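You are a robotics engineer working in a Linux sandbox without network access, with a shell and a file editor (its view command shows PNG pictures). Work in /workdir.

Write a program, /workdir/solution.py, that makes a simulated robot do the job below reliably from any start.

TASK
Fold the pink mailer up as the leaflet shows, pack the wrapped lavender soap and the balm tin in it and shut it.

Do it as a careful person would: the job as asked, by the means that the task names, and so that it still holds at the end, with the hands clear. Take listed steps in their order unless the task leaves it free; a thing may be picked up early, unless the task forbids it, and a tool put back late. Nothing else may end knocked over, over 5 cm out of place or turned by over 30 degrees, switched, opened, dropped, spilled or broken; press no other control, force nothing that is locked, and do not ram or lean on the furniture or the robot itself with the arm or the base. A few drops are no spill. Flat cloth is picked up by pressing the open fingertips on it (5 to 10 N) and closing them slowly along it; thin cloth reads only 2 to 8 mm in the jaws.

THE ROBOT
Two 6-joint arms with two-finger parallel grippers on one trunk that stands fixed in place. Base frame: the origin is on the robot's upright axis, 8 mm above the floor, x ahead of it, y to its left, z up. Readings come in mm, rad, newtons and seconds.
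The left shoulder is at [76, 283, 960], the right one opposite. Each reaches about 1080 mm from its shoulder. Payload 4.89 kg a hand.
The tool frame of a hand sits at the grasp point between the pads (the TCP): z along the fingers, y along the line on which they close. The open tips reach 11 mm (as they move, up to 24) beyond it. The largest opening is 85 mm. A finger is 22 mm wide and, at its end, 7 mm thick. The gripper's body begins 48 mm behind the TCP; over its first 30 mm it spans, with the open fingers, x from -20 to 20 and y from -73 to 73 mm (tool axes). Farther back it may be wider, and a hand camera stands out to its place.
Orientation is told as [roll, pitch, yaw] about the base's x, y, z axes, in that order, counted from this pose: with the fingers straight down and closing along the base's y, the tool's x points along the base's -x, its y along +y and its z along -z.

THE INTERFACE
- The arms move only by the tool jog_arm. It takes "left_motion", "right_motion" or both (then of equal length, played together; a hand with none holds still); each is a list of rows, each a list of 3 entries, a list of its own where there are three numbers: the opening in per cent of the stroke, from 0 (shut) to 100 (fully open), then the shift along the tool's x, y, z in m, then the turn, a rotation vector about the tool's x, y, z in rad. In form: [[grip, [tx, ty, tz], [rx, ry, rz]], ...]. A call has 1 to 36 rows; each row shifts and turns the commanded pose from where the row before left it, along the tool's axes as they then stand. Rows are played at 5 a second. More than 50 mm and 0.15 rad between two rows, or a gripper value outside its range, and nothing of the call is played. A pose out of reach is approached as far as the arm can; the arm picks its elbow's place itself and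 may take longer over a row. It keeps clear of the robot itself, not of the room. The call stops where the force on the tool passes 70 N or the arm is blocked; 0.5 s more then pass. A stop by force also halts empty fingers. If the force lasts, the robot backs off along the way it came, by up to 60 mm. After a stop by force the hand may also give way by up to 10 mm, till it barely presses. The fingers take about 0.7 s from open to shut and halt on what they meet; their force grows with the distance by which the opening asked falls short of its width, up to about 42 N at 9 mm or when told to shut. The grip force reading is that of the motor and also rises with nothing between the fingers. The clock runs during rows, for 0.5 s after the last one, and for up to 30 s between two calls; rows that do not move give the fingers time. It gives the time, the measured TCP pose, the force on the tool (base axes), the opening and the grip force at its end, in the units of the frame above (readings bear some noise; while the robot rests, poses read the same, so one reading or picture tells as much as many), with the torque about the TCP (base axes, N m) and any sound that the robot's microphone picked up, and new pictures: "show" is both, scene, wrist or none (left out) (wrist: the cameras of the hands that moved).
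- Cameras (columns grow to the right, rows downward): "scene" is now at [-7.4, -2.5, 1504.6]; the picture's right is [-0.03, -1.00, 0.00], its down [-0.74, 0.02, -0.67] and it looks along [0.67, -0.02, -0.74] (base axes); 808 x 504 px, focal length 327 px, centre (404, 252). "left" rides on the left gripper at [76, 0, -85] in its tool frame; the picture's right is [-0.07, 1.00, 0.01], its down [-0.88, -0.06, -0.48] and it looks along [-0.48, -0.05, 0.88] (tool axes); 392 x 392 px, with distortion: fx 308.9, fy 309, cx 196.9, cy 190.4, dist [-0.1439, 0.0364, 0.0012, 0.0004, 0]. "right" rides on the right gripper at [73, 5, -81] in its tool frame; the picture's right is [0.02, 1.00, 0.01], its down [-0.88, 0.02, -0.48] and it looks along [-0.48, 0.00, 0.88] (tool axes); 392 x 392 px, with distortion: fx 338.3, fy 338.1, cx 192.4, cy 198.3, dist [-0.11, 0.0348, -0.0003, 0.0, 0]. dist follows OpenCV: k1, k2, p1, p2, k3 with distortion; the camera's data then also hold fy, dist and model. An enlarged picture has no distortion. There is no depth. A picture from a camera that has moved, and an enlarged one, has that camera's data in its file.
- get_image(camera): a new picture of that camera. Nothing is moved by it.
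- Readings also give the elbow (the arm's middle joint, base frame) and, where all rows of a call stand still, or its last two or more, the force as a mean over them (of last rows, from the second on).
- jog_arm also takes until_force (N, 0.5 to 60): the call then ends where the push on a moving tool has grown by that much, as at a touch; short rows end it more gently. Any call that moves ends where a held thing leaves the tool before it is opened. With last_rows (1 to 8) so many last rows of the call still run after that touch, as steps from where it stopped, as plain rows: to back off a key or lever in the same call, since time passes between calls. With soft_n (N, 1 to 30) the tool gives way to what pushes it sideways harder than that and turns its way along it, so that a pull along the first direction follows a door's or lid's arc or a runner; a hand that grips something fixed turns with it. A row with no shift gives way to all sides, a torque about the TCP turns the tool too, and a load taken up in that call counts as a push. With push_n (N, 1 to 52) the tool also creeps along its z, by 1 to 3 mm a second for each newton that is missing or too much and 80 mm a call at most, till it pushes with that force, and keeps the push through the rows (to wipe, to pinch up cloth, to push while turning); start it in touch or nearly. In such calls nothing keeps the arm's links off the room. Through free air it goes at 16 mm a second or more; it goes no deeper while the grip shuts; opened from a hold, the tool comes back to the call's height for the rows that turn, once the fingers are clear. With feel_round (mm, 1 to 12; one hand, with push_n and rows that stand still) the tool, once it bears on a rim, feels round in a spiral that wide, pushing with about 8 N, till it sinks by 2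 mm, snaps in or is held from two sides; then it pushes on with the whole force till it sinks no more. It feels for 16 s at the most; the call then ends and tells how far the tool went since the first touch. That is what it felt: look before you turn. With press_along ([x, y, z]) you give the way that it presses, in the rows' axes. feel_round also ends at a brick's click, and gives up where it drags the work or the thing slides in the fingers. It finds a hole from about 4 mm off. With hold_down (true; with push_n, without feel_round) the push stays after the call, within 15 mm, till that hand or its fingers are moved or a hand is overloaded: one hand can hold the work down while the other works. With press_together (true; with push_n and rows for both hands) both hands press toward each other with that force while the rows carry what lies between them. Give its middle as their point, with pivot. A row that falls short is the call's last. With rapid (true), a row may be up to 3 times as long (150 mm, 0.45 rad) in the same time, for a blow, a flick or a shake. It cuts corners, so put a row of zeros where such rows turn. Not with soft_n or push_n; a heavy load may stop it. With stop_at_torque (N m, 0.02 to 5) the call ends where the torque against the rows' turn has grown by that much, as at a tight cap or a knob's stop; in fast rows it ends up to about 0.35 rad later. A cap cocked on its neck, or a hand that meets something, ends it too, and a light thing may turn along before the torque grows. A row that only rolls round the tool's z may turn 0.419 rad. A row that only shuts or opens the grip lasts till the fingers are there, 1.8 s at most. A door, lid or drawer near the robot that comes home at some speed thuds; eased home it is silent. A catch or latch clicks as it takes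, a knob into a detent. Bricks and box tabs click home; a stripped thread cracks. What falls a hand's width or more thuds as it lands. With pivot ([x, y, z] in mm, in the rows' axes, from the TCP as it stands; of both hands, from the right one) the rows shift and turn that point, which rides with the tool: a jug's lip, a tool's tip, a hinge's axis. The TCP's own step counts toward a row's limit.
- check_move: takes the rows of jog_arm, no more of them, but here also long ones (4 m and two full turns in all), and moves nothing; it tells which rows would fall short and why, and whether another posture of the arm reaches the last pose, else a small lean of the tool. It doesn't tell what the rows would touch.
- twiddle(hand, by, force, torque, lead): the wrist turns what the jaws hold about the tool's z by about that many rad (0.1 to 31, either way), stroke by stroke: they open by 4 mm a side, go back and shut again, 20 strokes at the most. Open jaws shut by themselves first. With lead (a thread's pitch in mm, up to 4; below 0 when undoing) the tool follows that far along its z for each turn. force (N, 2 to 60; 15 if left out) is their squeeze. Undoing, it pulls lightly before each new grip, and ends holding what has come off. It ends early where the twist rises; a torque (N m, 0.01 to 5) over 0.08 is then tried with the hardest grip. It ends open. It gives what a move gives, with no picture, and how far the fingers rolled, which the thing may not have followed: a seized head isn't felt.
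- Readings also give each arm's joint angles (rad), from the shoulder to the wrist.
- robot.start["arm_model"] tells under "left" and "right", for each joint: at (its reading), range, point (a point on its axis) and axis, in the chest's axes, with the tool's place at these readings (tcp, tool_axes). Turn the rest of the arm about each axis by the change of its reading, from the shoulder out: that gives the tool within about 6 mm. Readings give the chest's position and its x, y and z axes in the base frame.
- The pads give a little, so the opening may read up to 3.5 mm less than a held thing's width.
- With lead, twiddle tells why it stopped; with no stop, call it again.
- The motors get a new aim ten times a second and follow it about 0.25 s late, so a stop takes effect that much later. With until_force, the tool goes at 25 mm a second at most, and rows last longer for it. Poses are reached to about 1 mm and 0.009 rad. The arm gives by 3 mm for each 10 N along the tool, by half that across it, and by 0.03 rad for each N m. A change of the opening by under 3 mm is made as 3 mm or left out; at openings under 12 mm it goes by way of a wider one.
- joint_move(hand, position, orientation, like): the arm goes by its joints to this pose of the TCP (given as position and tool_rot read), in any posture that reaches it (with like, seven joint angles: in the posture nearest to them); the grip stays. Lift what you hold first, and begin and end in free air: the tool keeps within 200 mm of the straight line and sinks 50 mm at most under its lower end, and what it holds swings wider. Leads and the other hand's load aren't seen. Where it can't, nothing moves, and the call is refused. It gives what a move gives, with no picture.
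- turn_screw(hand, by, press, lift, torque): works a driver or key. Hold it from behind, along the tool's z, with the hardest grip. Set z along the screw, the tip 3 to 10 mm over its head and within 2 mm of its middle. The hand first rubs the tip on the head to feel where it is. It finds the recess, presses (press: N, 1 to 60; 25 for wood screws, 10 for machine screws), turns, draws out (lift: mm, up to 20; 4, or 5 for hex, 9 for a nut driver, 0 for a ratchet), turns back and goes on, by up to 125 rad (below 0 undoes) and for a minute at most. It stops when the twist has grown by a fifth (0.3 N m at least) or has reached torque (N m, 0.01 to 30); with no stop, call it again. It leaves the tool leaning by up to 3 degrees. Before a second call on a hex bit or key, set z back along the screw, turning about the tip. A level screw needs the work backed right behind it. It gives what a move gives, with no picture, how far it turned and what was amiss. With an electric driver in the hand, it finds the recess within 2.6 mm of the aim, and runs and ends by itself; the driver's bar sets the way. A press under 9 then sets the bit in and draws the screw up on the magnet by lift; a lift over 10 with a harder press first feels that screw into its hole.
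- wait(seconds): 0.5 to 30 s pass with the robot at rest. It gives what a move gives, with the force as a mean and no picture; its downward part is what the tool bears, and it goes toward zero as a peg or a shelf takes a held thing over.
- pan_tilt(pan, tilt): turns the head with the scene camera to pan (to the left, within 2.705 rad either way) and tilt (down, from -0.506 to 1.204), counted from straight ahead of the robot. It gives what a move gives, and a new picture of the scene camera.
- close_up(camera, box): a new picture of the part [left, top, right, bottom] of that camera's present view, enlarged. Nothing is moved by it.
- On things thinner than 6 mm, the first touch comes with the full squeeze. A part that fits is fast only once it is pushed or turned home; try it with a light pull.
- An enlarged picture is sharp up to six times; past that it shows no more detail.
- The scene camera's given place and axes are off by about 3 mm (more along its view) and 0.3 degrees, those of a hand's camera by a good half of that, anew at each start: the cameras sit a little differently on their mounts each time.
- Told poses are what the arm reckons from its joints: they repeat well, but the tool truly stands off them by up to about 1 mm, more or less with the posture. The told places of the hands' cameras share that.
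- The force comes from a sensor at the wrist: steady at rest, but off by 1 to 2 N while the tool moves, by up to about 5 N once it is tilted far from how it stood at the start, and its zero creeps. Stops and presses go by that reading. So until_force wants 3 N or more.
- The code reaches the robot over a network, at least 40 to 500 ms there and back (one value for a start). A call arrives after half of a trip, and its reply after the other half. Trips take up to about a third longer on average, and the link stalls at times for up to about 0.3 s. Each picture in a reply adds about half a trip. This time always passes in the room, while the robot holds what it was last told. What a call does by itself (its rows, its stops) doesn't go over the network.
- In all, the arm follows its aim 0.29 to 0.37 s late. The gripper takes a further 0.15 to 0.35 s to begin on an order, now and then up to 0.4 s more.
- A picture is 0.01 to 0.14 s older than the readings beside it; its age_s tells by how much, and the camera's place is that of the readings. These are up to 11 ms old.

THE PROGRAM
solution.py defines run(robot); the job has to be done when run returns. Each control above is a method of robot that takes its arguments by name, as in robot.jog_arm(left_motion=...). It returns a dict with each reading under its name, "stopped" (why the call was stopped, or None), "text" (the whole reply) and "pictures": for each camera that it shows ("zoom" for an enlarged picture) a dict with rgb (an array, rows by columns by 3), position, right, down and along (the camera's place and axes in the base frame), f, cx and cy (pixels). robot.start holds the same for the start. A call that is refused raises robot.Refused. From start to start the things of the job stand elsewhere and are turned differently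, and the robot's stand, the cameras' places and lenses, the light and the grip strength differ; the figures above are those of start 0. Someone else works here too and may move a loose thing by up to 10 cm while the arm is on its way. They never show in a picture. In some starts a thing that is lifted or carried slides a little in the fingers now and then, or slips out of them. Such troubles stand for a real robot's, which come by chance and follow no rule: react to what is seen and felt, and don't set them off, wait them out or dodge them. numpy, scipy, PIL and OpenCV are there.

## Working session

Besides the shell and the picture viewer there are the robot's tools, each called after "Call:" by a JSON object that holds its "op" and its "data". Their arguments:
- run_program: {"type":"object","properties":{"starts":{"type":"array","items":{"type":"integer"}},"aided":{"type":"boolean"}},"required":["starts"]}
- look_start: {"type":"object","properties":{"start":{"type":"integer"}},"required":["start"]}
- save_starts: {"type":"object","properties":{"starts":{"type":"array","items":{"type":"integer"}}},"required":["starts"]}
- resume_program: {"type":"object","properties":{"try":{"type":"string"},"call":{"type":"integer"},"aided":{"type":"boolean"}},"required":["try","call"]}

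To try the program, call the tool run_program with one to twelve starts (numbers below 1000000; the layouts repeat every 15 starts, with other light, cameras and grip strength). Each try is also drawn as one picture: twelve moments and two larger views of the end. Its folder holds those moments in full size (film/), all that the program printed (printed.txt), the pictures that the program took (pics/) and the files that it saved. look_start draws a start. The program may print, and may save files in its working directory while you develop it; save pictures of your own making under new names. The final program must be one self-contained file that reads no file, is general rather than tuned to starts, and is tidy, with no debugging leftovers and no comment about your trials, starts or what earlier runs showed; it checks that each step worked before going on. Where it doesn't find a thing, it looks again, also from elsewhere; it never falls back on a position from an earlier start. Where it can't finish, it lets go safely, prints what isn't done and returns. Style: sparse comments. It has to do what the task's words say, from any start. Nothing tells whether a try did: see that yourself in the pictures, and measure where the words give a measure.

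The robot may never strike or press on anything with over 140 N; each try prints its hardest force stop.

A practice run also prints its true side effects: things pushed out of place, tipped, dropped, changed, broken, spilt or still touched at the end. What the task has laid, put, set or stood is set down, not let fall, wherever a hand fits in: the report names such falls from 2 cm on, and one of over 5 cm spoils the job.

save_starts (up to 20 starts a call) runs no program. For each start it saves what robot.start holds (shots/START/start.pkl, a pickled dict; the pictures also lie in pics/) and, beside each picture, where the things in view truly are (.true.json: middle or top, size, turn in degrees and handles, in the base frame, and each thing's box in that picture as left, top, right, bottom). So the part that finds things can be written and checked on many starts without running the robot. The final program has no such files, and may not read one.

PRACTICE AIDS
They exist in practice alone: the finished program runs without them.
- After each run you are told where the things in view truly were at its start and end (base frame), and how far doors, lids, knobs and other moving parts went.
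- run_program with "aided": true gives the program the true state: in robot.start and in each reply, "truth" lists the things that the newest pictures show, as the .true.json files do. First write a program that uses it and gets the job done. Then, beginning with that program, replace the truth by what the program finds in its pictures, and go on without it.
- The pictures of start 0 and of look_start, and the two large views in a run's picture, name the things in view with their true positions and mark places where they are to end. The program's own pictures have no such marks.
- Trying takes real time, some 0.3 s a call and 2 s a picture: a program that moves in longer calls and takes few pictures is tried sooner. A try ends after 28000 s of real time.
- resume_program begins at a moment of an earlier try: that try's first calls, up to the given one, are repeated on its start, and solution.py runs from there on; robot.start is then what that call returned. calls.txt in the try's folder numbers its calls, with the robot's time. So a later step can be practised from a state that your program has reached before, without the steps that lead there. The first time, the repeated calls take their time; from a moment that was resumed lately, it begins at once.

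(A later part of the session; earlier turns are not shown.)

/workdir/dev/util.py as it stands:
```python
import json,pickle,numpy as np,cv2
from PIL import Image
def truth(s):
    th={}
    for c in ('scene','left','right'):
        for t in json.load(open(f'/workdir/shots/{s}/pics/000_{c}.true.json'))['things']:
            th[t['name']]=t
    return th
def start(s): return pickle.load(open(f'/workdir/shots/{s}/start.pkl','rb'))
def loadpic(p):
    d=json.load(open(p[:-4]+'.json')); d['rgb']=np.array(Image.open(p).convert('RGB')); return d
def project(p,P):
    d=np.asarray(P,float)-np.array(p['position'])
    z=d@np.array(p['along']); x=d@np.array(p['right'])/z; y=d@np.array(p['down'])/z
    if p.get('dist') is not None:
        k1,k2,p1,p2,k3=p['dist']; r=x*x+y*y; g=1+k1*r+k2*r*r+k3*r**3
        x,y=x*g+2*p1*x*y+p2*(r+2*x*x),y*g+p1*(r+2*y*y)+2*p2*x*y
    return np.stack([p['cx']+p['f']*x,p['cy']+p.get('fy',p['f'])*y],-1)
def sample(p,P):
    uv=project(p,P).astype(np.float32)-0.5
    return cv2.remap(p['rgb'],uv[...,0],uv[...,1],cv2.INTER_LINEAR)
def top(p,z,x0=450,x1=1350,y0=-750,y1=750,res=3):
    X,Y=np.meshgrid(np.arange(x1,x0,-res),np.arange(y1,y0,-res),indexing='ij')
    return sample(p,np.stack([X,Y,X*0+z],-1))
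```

Call:
{"op": "run_program", "data": {"starts": [210,212,219,220,222,224]}}

```text
start 210: the program ran to its end; ended at 750 s after 354 calls; force stops 0; side effects: none; picture: runs/057_start210/film.png
truly, at the start (base frame, mm): pink mailer middle [801.0, 145.0, 734.0], turned 147.0 degrees; wrapped lavender soap middle [742.0, 341.0, 743.0], turned 17.0 degrees; pink mailer inside top [798.0, 141.0, 735.0], turned 147.0 degrees; balm tin middle [716.0, -222.0, 741.0], turned 176.0 degrees; pink mailer right inner wall middle [638.0, 250.0, 734.0], turned to 0.0 degrees (shut 90.0, open 0.0); pink mailer right wall top middle [666.0, 231.0, 734.0], turned to 0.0 degrees (shut 90.0, open 0.0); pink mailer right outer wall middle [696.0, 213.0, 734.0], turned to -0.0 degrees (shut 90.0, open 0.0); pink mailer tuck flap middle [661.0, -71.0, 734.0], turned to -0.0 degrees (shut 90.0, open 0.0); pink mailer right front ear middle [751.0, 280.0, 734.0], turned to -0.0 degrees (shut 90.0, open 0.0); pink mailer right back ear middle [657.0, 134.0, 734.0], turned to 0.0 degrees (shut 90.0, open 0.0); pink mailer right lid wing middle [617.0, 55.0, 734.0], turned to 0.0 degrees (shut 90.0, open 0.0); pink mailer lid middle [706.0, -2.0, 734.0], turned to -0.0 degrees (shut 90.0, open 0.0); hair tonic bottle middle [696.0, -408.0, 807.0], turned 156.0 degrees; pink mailer front wall middle [848.0, 218.0, 734.0], turned to 0.0 degrees (shut 90.0, open 0.0); pink mailer left lid wing middle [794.0, -59.0, 734.0], turned to 0.0 degrees (shut 90.0, open 0.0); pink mailer back wall middle [753.0, 71.0, 734.0], turned to -0.0 degrees (shut 90.0, open 0.0)
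truly, at the end (base frame, mm): pink mailer middle [674.0, 74.0, 734.0], turned -91.0 degrees; wrapped lavender soap middle [681.0, 92.0, 746.0], turned -2.0 degrees; pink mailer inside top [678.0, 74.0, 735.0], turned -91.0 degrees; hair tonic bottle middle [696.0, -408.0, 807.0], turned 156.0 degrees
truly, parts that move: pink mailer right inner wall turns from 90 (shut) to 0 (open) degrees: 0 at the start, -0.1 to 109.6 on the way, 90.7 at the end; pink mailer right wall top turns from 90 (shut) to 0 (open) degrees: 0 at the start, -0.3 to 99.1 on the way, 88.6 at the end; pink mailer right outer wall turns from 90 (shut) to 0 (open) degrees: -0 at the start, -0 to 90.4 on the way, 89.6 at the end; pink mailer tuck flap turns from 90 (shut) to 0 (open) degrees: -0 at the start, -0 to 118.2 on the way, 88.8 at the end; pink mailer right front ear turns from 90 (shut) to 0 (open) degrees: -0 at the start, -78.9 to 156.9 on the way, 89.5 at the end; pink mailer right back ear turns from 90 (shut) to 0 (open) degrees: 0 at the start, -77.5 to 156.3 on the way, 89.5 at the end; pink mailer right lid wing turns from 90 (shut) to 0 (open) degrees: 0 at the start, -1.3 to 152.5 on the way, 89 at the end; pink mailer lid turns from 90 (shut) to 0 (open) degrees: -0 at the start, -17.1 to 90.8 on the way, 90.8 at the end
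The mailer is folded, packed and shut.

start 212: the program ran to its end; ended at 865 s after 329 calls; force stops 0; side effects: none; picture: runs/057_start212/film.png
truly, at the start (base frame, mm): pink mailer middle [827.0, 41.0, 742.0], turned 30.0 degrees; wrapped lavender soap middle [930.0, 285.0, 750.0], turned 39.0 degrees; pink mailer inside top [825.0, 44.0, 744.0], turned 30.0 degrees; balm tin middle [884.0, -280.0, 750.0], turned 74.0 degrees; pink mailer left front ear middle [770.0, -91.0, 742.0], turned to -0.0 degrees (shut 90.0, open 0.0); pink mailer left inner wall middle [659.0, -55.0, 742.0], turned to -0.0 degrees (shut 90.0, open 0.0); pink mailer tuck flap middle [700.0, 264.0, 742.0], turned to -0.0 degrees (shut 90.0, open 0.0); pink mailer left wall top middle [688.0, -38.0, 742.0], turned to -0.0 degrees (shut 90.0, open 0.0); pink mailer left lid wing middle [649.0, 141.0, 742.0], turned to -0.0 degrees (shut 90.0, open 0.0); pink mailer left outer wall middle [719.0, -21.0, 742.0], turned to -0.0 degrees (shut 90.0, open 0.0); pink mailer lid middle [741.0, 192.0, 742.0], turned to -0.0 degrees (shut 90.0, open 0.0); pink mailer left back ear middle [684.0, 59.0, 742.0], turned to 0.0 degrees (shut 90.0, open 0.0); pink mailer front wall middle [871.0, -36.0, 742.0], turned to 0.0 degrees (shut 90.0, open 0.0); pink mailer back wall middle [784.0, 117.0, 742.0], turned to -0.0 degrees (shut 90.0, open 0.0); pink mailer right lid wing middle [832.0, 245.0, 742.0], turned to 0.0 degrees (shut 90.0, open 0.0); pink mailer right back ear middle [884.0, 173.0, 742.0], turned to 0.0 degrees (shut 90.0, open 0.0)
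truly, at the end (base frame, mm): pink mailer middle [757.0, 59.0, 742.0], turned -84.0 degrees; wrapped lavender soap middle [762.0, 73.0, 753.0], turned 6.0 degrees; pink mailer inside top [761.0, 59.0, 744.0], turned -84.0 degrees
truly, parts that move: pink mailer left front ear turns from 90 (shut) to 0 (open) degrees: -0 at the start, -78.9 to 157.9 on the way, 89.5 at the end; pink mailer left inner wall turns from 90 (shut) to 0 (open) degrees: -0 at the start, -0.3 to 109.5 on the way, 89.1 at the end; pink mailer tuck flap turns from 90 (shut) to 0 (open) degrees: -0 at the start, -0.1 to 117.5 on the way, 88.2 at the end; pink mailer left wall top turns from 90 (shut) to 0 (open) degrees: -0 at the start, -0.5 to 99.3 on the way, 90.2 at the end; pink mailer left lid wing turns from 90 (shut) to 0 (open) degrees: -0 at the start, -0 to 158 on the way, 89.1 at the end; pink mailer left outer wall turns from 90 (shut) to 0 (open) degrees: -0 at the start, -2.6 to 90.4 on the way, 89.6 at the end; pink mailer lid turns from 90 (shut) to 0 (open) degrees: -0 at the start, -17.3 to 91.4 on the way, 91.4 at the end; pink mailer left back ear turns from 90 (shut) to 0 (open) degrees: 0 at the start, -77.3 to 156.4 on the way, 89.5 at the end
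The mailer is folded, packed and shut.

start 219: the program ran to its end; ended at 759 s after 329 calls; force stops 0; side effects: none; picture: runs/057_start219/film.png
truly, at the start (base frame, mm): pink mailer middle [770.0, 288.0, 741.0], turned -145.0 degrees; wrapped lavender soap middle [748.0, 490.0, 750.0], turned 106.0 degrees; pink mailer inside top [772.0, 285.0, 743.0], turned -145.0 degrees; balm tin middle [711.0, -285.0, 749.0], turned -4.0 degrees; pink mailer right front ear middle [626.0, 292.0, 741.0], turned to -0.0 degrees (shut 90.0, open 0.0); pink mailer right inner wall middle [611.0, 176.0, 741.0], turned to 0.0 degrees (shut 90.0, open 0.0); pink mailer right wall top middle [639.0, 196.0, 741.0], turned to 0.0 degrees (shut 90.0, open 0.0); pink mailer right outer wall middle [668.0, 216.0, 741.0], turned to -0.0 degrees (shut 90.0, open 0.0); pink mailer front wall middle [719.0, 360.0, 741.0], turned to 0.0 degrees (shut 90.0, open 0.0); shoe spray can middle [872.0, -247.0, 817.0], turned -104.0 degrees
truly, at the end (base frame, mm): pink mailer middle [676.0, 226.0, 741.0], turned -86.0 degrees; wrapped lavender soap middle [684.0, 244.0, 753.0], turned -176.0 degrees; pink mailer inside top [680.0, 226.0, 743.0], turned -86.0 degrees; pink mailer left front ear middle [638.0, 314.0, 772.0], turned to 89.5 degrees (shut 90.0, open 0.0); pink mailer left wall top middle [669.0, 316.0, 804.0], turned to 93.9 degrees (shut 90.0, open 0.0); pink mailer left outer wall middle [669.0, 319.0, 773.0], turned to 89.6 degrees (shut 90.0, open 0.0); pink mailer left lid wing middle [671.0, 308.0, 780.0], turned to 89.0 degrees (shut 90.0, open 0.0); pink mailer left inner wall middle [670.0, 312.0, 773.0], turned to 85.5 degrees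 (shut 90.0, open 0.0)
truly, parts that move: pink mailer right front ear turns from 90 (shut) to 0 (open) degrees: -0 at the start, -78.9 to 158.1 on the way, 89.5 at the end; pink mailer right inner wall turns from 90 (shut) to 0 (open) degrees: 0 at the start, 0 to 110.7 on the way, 92.2 at the end; pink mailer right wall top turns from 90 (shut) to 0 (open) degrees: 0 at the start, -0.3 to 98.7 on the way, 87.2 at the end; pink mailer right outer wall turns from 90 (shut) to 0 (open) degrees: -0 at the start, -0 to 90.4 on the way, 89.6 at the end; pink mailer front wall turns from 90 (shut) to 0 (open) degrees: 0 at the start, -0.1 to 162.4 on the way, 89.4 at the end; pink mailer back wall turns from 90 (shut) to 0 (open) degrees: -0 at the start, -0 to 162.9 on the way, 91 at the end; pink mailer left front ear turns from 90 (shut) to 0 (open) degrees: -0 at the start, -78.9 to 156.2 on the way, 89.5 at the end; pink mailer right back ear turns from 90 (shut) to 0 (open) degrees: 0 at the start, -76.7 to 154.8 on the way, 89.5 at the end
The mailer is folded, packed and shut.

start 220: the program ran to its end; ended at 264 s after 91 calls; force stops 0; side effects: none; picture: runs/057_start220/film.png
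truly, at the start (base frame, mm): pink mailer middle [874.0, -4.0, 736.0], turned 91.0 degrees; wrapped lavender soap middle [951.0, 375.0, 746.0], turned -110.0 degrees; pink mailer inside top [870.0, -4.0, 738.0], turned 91.0 degrees; balm tin middle [801.0, -282.0, 744.0], turned -33.0 degrees; pink mailer left lid wing middle [702.0, -113.0, 736.0], turned to 0.0 degrees (shut 90.0, open 0.0); pink mailer left back ear middle [790.0, -121.0, 736.0], turned to 0.0 degrees (shut 90.0, open 0.0); pink mailer left inner wall middle [878.0, -198.0, 736.0], turned to 0.0 degrees (shut 90.0, open 0.0); pink mailer left wall top middle [878.0, -164.0, 736.0], turned to 0.0 degrees (shut 90.0, open 0.0); pink mailer left outer wall middle [877.0, -129.0, 736.0], turned to -0.0 degrees (shut 90.0, open 0.0); pink mailer tuck flap middle [617.0, -10.0, 736.0], turned to -0.0 degrees (shut 90.0, open 0.0); pink mailer lid middle [699.0, -8.0, 736.0], turned to -0.0 degrees (shut 90.0, open 0.0); pink mailer back wall middle [785.0, -6.0, 736.0], turned to -0.0 degrees (shut 90.0, open 0.0); pink mailer left front ear middle [963.0, -117.0, 736.0], turned to -0.0 degrees (shut 90.0, open 0.0)
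truly, at the end (base frame, mm): pink mailer middle [770.0, 1.0, 737.0], turned -93.0 degrees; wrapped lavender soap middle [951.0, 375.0, 746.0], turned -110.0 degrees; pink mailer inside top [774.0, 1.0, 738.0], turned -93.0 degrees; balm tin middle [1011.0, -290.0, 744.0], turned -36.0 degrees
truly, parts that move: pink mailer left lid wing turns from 90 (shut) to 0 (open) degrees: 0 at the start, 0 to 0.1 on the way, 0 at the end; pink mailer left back ear turns from 90 (shut) to 0 (open) degrees: 0 at the start, 0 to 0 on the way, 0 at the end; pink mailer left inner wall turns from 90 (shut) to 0 (open) degrees: 0 at the start, 0 to 0 on the way, 0 at the end; pink mailer left wall top turns from 90 (shut) to 0 (open) degrees: 0 at the start, 0 to 0 on the way, -0 at the end; pink mailer left outer wall turns from 90 (shut) to 0 (open) degrees: -0 at the start, -0 to -0 on the way, 0 at the end; pink mailer tuck flap turns from 90 (shut) to 0 (open) degrees: -0 at the start, -0 to -0 on the way, 0 at the end; pink mailer lid turns from 90 (shut) to 0 (open) degrees: -0 at the start, -0 to 0.2 on the way, 0 at the end; pink mailer back wall turns from 90 (shut) to 0 (open) degrees: -0 at the start, -0.2 to 0.5 on the way, -0 at the end
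Stopped, as the mailer does not slide to the table's edge. Not done: laying the mailer out, front wall, back wall, left ears, right ears, right side wall, left side wall, packing, left wing, right wing, tuck flap, shutting the lid.

start 222: the program ran to its end; ended at 477 s after 229 calls; force stops 0; side effects: none; picture: runs/057_start222/film.png
truly, at the start (base frame, mm): pink mailer middle [781.0, -121.0, 740.0], turned -112.0 degrees; wrapped lavender soap middle [1040.0, 276.0, 749.0], turned -90.0 degrees; pink mailer inside top [785.0, -123.0, 742.0], turned -112.0 degrees; balm tin middle [904.0, -405.0, 748.0], turned 15.0 degrees; pink mailer right inner wall middle [710.0, -302.0, 740.0], turned to 0.0 degrees (shut 90.0, open 0.0); pink mailer right wall top middle [722.0, -270.0, 740.0], turned to 0.0 degrees (shut 90.0, open 0.0); pink mailer right outer wall middle [735.0, -238.0, 740.0], turned to -0.0 degrees (shut 90.0, open 0.0); pink mailer right front ear middle [658.0, -196.0, 740.0], turned to -0.0 degrees (shut 90.0, open 0.0); pink mailer right back ear middle [819.0, -260.0, 740.0], turned to 0.0 degrees (shut 90.0, open 0.0); pink mailer right lid wing middle [905.0, -284.0, 740.0], turned to 0.0 degrees (shut 90.0, open 0.0)
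truly, at the end (base frame, mm): pink mailer middle [742.0, -111.0, 740.0], turned -93.0 degrees; wrapped lavender soap middle [1040.0, 276.0, 749.0], turned -90.0 degrees; pink mailer inside top [746.0, -111.0, 742.0], turned -93.0 degrees; balm tin middle [760.0, -127.0, 751.0], turned 11.0 degrees
truly, parts that move: pink mailer right inner wall turns from 90 (shut) to 0 (open) degrees: 0 at the start, 0 to 109.3 on the way, 90 at the end; pink mailer right wall top turns from 90 (shut) to 0 (open) degrees: 0 at the start, 0 to 99.4 on the way, 89.4 at the end; pink mailer right outer wall turns from 90 (shut) to 0 (open) degrees: -0 at the start, -0 to 90.4 on the way, 89.6 at the end; pink mailer right front ear turns from 90 (shut) to 0 (open) degrees: -0 at the start, -78.9 to 157.5 on the way, 89.5 at the end; pink mailer right back ear turns from 90 (shut) to 0 (open) degrees: 0 at the start, -74.5 to 158.2 on the way, 89.5 at the end; pink mailer right lid wing turns from 90 (shut) to 0 (open) degrees: 0 at the start, 0 to 1.4 on the way, 1.4 at the end; pink mailer left front ear turns from 90 (shut) to 0 (open) degrees: -0 at the start, -78.9 to 158.3 on the way, 89.5 at the end; pink mailer left outer wall turns from 90 (shut) to 0 (open) degrees: -0 at the start, -0.3 to 90.4 on the way, 89.6 at the end
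Stopped, as the tin is not to be seen. Not done: packing, left wing, right wing, tuck flap, shutting the lid.

start 224: the program ran to its end; ended at 877 s after 390 calls; force stops 0; side effects: none; picture: runs/057_start224/film.png
truly, at the start (base frame, mm): pink mailer middle [755.0, 26.0, 734.0], turned -126.0 degrees; wrapped lavender soap middle [664.0, 301.0, 743.0], turned 139.0 degrees; pink mailer inside top [758.0, 24.0, 736.0], turned -126.0 degrees; balm tin middle [976.0, -238.0, 741.0], turned 168.0 degrees; shampoo bottle middle [642.0, 490.0, 815.0], turned 126.0 degrees; hair tonic bottle middle [759.0, 487.0, 808.0], turned -94.0 degrees; pink mailer left front ear middle [751.0, 170.0, 734.0], turned to -0.0 degrees (shut 90.0, open 0.0); pink mailer left inner wall middle [868.0, 184.0, 734.0], turned to 0.0 degrees (shut 90.0, open 0.0); pink mailer left wall top middle [848.0, 156.0, 734.0], turned to 0.0 degrees (shut 90.0, open 0.0); pink mailer left outer wall middle [827.0, 128.0, 734.0], turned to -0.0 degrees (shut 90.0, open 0.0); pink mailer front wall middle [683.0, 77.0, 734.0], turned to 0.0 degrees (shut 90.0, open 0.0); pink mailer left back ear middle [892.0, 69.0, 734.0], turned to 0.0 degrees (shut 90.0, open 0.0)
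truly, at the end (base frame, mm): pink mailer middle [693.0, 4.0, 734.0], turned -89.0 degrees; wrapped lavender soap middle [698.0, 22.0, 746.0], turned -179.0 degrees; shampoo bottle middle [642.0, 490.0, 815.0], turned 126.0 degrees; hair tonic bottle middle [759.0, 487.0, 808.0], turned -94.0 degrees
truly, parts that move: pink mailer left front ear turns from 90 (shut) to 0 (open) degrees: -0 at the start, -78.9 to 155.7 on the way, 89.5 at the end; pink mailer left inner wall turns from 90 (shut) to 0 (open) degrees: 0 at the start, 0 to 109.3 on the way, 89.3 at the end; pink mailer left wall top turns from 90 (shut) to 0 (open) degrees: 0 at the start, 0 to 99.2 on the way, 90 at the end; pink mailer left outer wall turns from 90 (shut) to 0 (open) degrees: -0 at the start, -0 to 90.4 on the way, 89.6 at the end; pink mailer front wall turns from 90 (shut) to 0 (open) degrees: 0 at the start, 0 to 162 on the way, 89.4 at the end; pink mailer left back ear turns from 90 (shut) to 0 (open) degrees: 0 at the start, -76 to 158.1 on the way, 89.5 at the end; pink mailer right back ear turns from 90 (shut) to 0 (open) degrees: 0 at the start, -76 to 154.8 on the way, 89.5 at the end; pink mailer right outer wall turns from 90 (shut) to 0 (open) degrees: -0 at the start, -0 to 90.4 on the way, 89.6 at the end
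The mailer is folded, packed and shut.
```

```bash
cd /workdir; ls runs/057_start220/pics | tail -4; ls runs/057_start222/pics | grep png | tail -12 | tr '\n' ' '; cat runs/057_start222/pics/$(ls runs/057_start222/pics | grep json | tail -1) | tr -d ' \n' | cut -c1-400; grep -n "def loadpic" -A8 dev/util.py
```

```text
114_zoom.json
114_zoom.png
119_zoom.json
119_zoom.png
233_zoom.png 235_zoom.png 238_zoom.png 241_zoom.png 249_zoom.png 251_zoom.png 252_zoom.png 253_zoom.png 255_zoom.png 259_zoom.png 262_zoom.png 265_zoom.png {"position":[638.5,-551.9,1178.4],"right":[0.1024,0.9895,0.1025],"down":[0.8736,-0.1387,0.4666],"along":[0.4759,0.0418,-0.8785],"f":306.0,"cx":203.9,"cy":194.2,"age_s":0.022}
10:def loadpic(p):
11-    d=json.load(open(p[:-4]+'.json')); d['rgb']=np.array(Image.open(p).convert('RGB')); return d
12-def project(p,P):
13-    d=np.asarray(P,float)-np.array(p['position'])
14-    z=d@np.array(p['along']); x=d@np.array(p['right'])/z; y=d@np.array(p['down'])/z
15-    if p.get('dist') is not None:
16-        k1,k2,p1,p2,k3=p['dist']; r=x*x+y*y; g=1+k1*r+k2*r*r+k3*r**3
17-        x,y=x*g+2*p1*x*y+p2*(r+2*x*x),y*g+p1*(r+2*y*y)+2*p2*x*y
18-    return np.stack([p['cx']+p['f']*x,p['cy']+p.get('fy',p['f'])*y],-1)
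```

View /workdir/runs/057_start220/film.png

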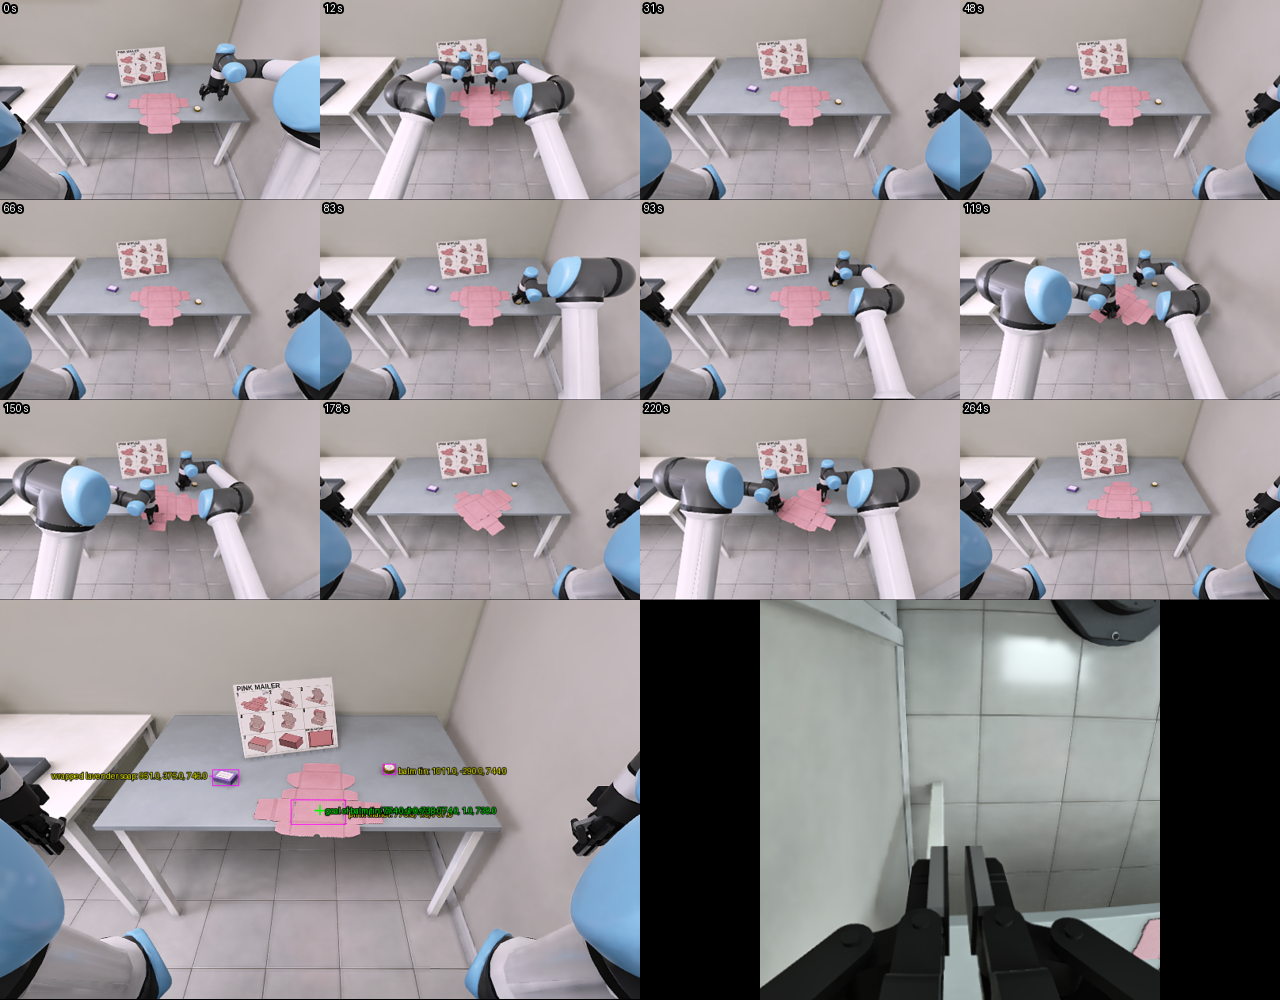

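```bash
cd /workdir && cat src/38_lay.py && cat src/50_pack.py
```

```text
# Pairs of fingertip places in facing inside corners of the flat blank; between them it follows any slide or turn.
CAGES = [((157.5, 73, 0), (-157.5, -73, 0)), ((-157.5, 73, 0), (157.5, -73, 0)),
         ((93, 237, 0), (-157.5, -73, 0)), ((-93, 237, 0), (157.5, -73, 0)), ((130, 129, 0), (-130, 129, 0))]
CAGE_SLACK = 5.0


class Layer(Handler):
    """Slides the flat blank to its working place."""

    def stroke(self, cage):
        """Both hands' paths, as far toward the place as they get with these corners."""
        corners = dict(zip((RIGHT, LEFT), sorted(cage, key=lambda corner: self.box.world(corner)[1])))
        travel = np.linalg.norm(self.place.world(cage) - self.box.world(cage), axis=1).max()
        frames = []
        for frame in map(self.part_way, np.linspace(0, 1 + CAGE_SLACK / travel, 21)):
            at = {side: frame.world(corners[side]) for side in NAME}
            stretch = max(beyond_reach(side, Pose(at[side], tool(0))) for side in NAME)
            if at[LEFT][1] - at[RIGHT][1] < 190 or stretch > 60:
                break
            frames.append(frame)
        paths = {side: [] for side in NAME}
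        for side in NAME:
            for frame in frames:
                quarter = 90 * round((180 + side * 45 - frames[len(frames) // 2].yaw) / 90)
                tip = [*frame.world(corners[side])[:2], self.table[side] + 0.5]
                pose = within_reach(side, Pose(tip + TIP, tool(frame.yaw + quarter), 8, 14))
                paths[side].append(raised(pose, lowest_corner(pose.R)))
        return paths

    def lay_out(self):
        for _ in range(9):
            x, y, _ = self.place.local(self.box.origin)
            if abs(x) < 20 and abs(y) < 9 and abs(wrap(self.box.yaw - self.place.yaw)) < 4.5:
                self.place = self.box
                return
            paths = max(map(self.stroke, CAGES), key=lambda paths: len(paths[LEFT]))
            if len(paths[LEFT]) < 2:
                raise Failed("the mailer lies out of reach")
            self.arms.move({side: [raised(path[0], 235)._replace(step=48), raised(path[0], 15)._replace(step=48),
                                   path[0]._replace(step=5), path[0], *path, path[-1],
                                   raised(path[-1], 15)._replace(step=5)] for side, path in paths.items()})
            self.box = self.part_way((len(paths[LEFT]) - 1) / 20)
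            self.stand_clear()
            self.look_at_blank()
        raise Failed("the mailer does not slide to the table's edge")


class Packer(Closer):
    """Lays the tin and the soap side by side in the tray."""

    def near_tray(self, kind):
        """A point of the thing's top near its far end, in the mailer's frame, if it lies in or beside the tray."""
        self.stand_clear()
        view = self.scene_view(self.box.world([0, 10, 20]), 240)
        for rim, _ in view.patches(kind, self.box.origin[2]):
            top = self.box.local(view.on_level(rim, self.box.origin[2] + CARD + KINDS[kind].height))
            x, y = (top[:, 0].min() + top[:, 0].max()) / 2, top[:, 1].max() - 24
            if abs(x) < 190 and -60 < y < 70 and np.ptp(top, axis=0).max() > 30:
                self.note(f"top {x} {y}")
                return np.array([x, y])
        return None

    def reaching_in(self, side, x, y, z, step=None):
        return self.box.pose(side, [x, y, z], tool(-90, 12, -90), step=step)

    def drag(self, start, end):
        """Slides a thing that has fallen from the hand by pressing on its top."""
        side = RIGHT if start[0] > 0 else LEFT
        x = min(abs(start[0]), 50) if abs(start[0]) < WALL_X else max(abs(start[0]), 130)
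        self.withdraw(LEFT, RIGHT)
        self.look()
        self.hold_wall(-side)
        self.arms.move({side: [self.reaching_in(side, x + 20, -30, 130), self.reaching_in(side, x, start[1], 75)]})
        self.arms.shift(side, -Z * 65, step=5, until_force=8)
        self.arms.shift(side, self.box.R @ [*end - start, 0], step=6)
        self.arms.shift(side, Z * 100)
        self.withdraw(side)
        self.let_wall_go(-side)

    def lies_in_tray(self, kind, x):
        """Checks where the thing has ended. In the tray it is put right, beside it it is drawn clear."""
        for tries_left in 3, 2, 1, 0:
            top = self.near_tray(kind)
            if top is None:
                return False
            inside = abs(top[0]) < WALL_X
            goal = np.array([x, 20] if inside else [np.sign(top[0]) * 235, 10])
            if np.linalg.norm(goal - top) < 12 or not tries_left:
                return inside
            self.drag(top, goal)

    def put_in(self, kind, x, y):
        for _ in range(4):
            side = self.pick(kind)
            start = self.box.local(self.things[kind].centre)
            way = [[side * max(abs(start[0]), 240), start[1], 0], [side * 235, -10, 0], [side * 60, -10, 0]]
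            self.set_down(side, kind, self.box.world([x, y, CARD]), self.box.yaw - 90, self.box.world(way))
            self.withdraw(side)
            if self.lies_in_tray(kind, x):
                self.withdraw(LEFT, RIGHT)
                return self.look()
            self.things[kind] = None
        raise Failed(f"the {kind} is not in the mailer")

    def push_tin(self, side):
        width = (self.things["tin"] or KINDS["tin"]).width
        start = -width / 2 - 3
        self.hold_wall(-side)
        self.arms.move({side: [self.reaching_in(side, *stage) for stage in (
            (60, -30, 130), (start, 17, 95), (start, 17, 15), (63 - width, 17, 15, 6), (start + 10, 17, 20),
            (0, 17, 130))]}, step=25)
        self.withdraw(side)
        self.let_wall_go(-side)

    def pack(self):
        side = self.nearer_hand(self.things["tin"].centre)
        self.put_in("tin", side * 17, 17)
        self.push_tin(side)
        self.put_in("soap", -side * 17, 5)
```

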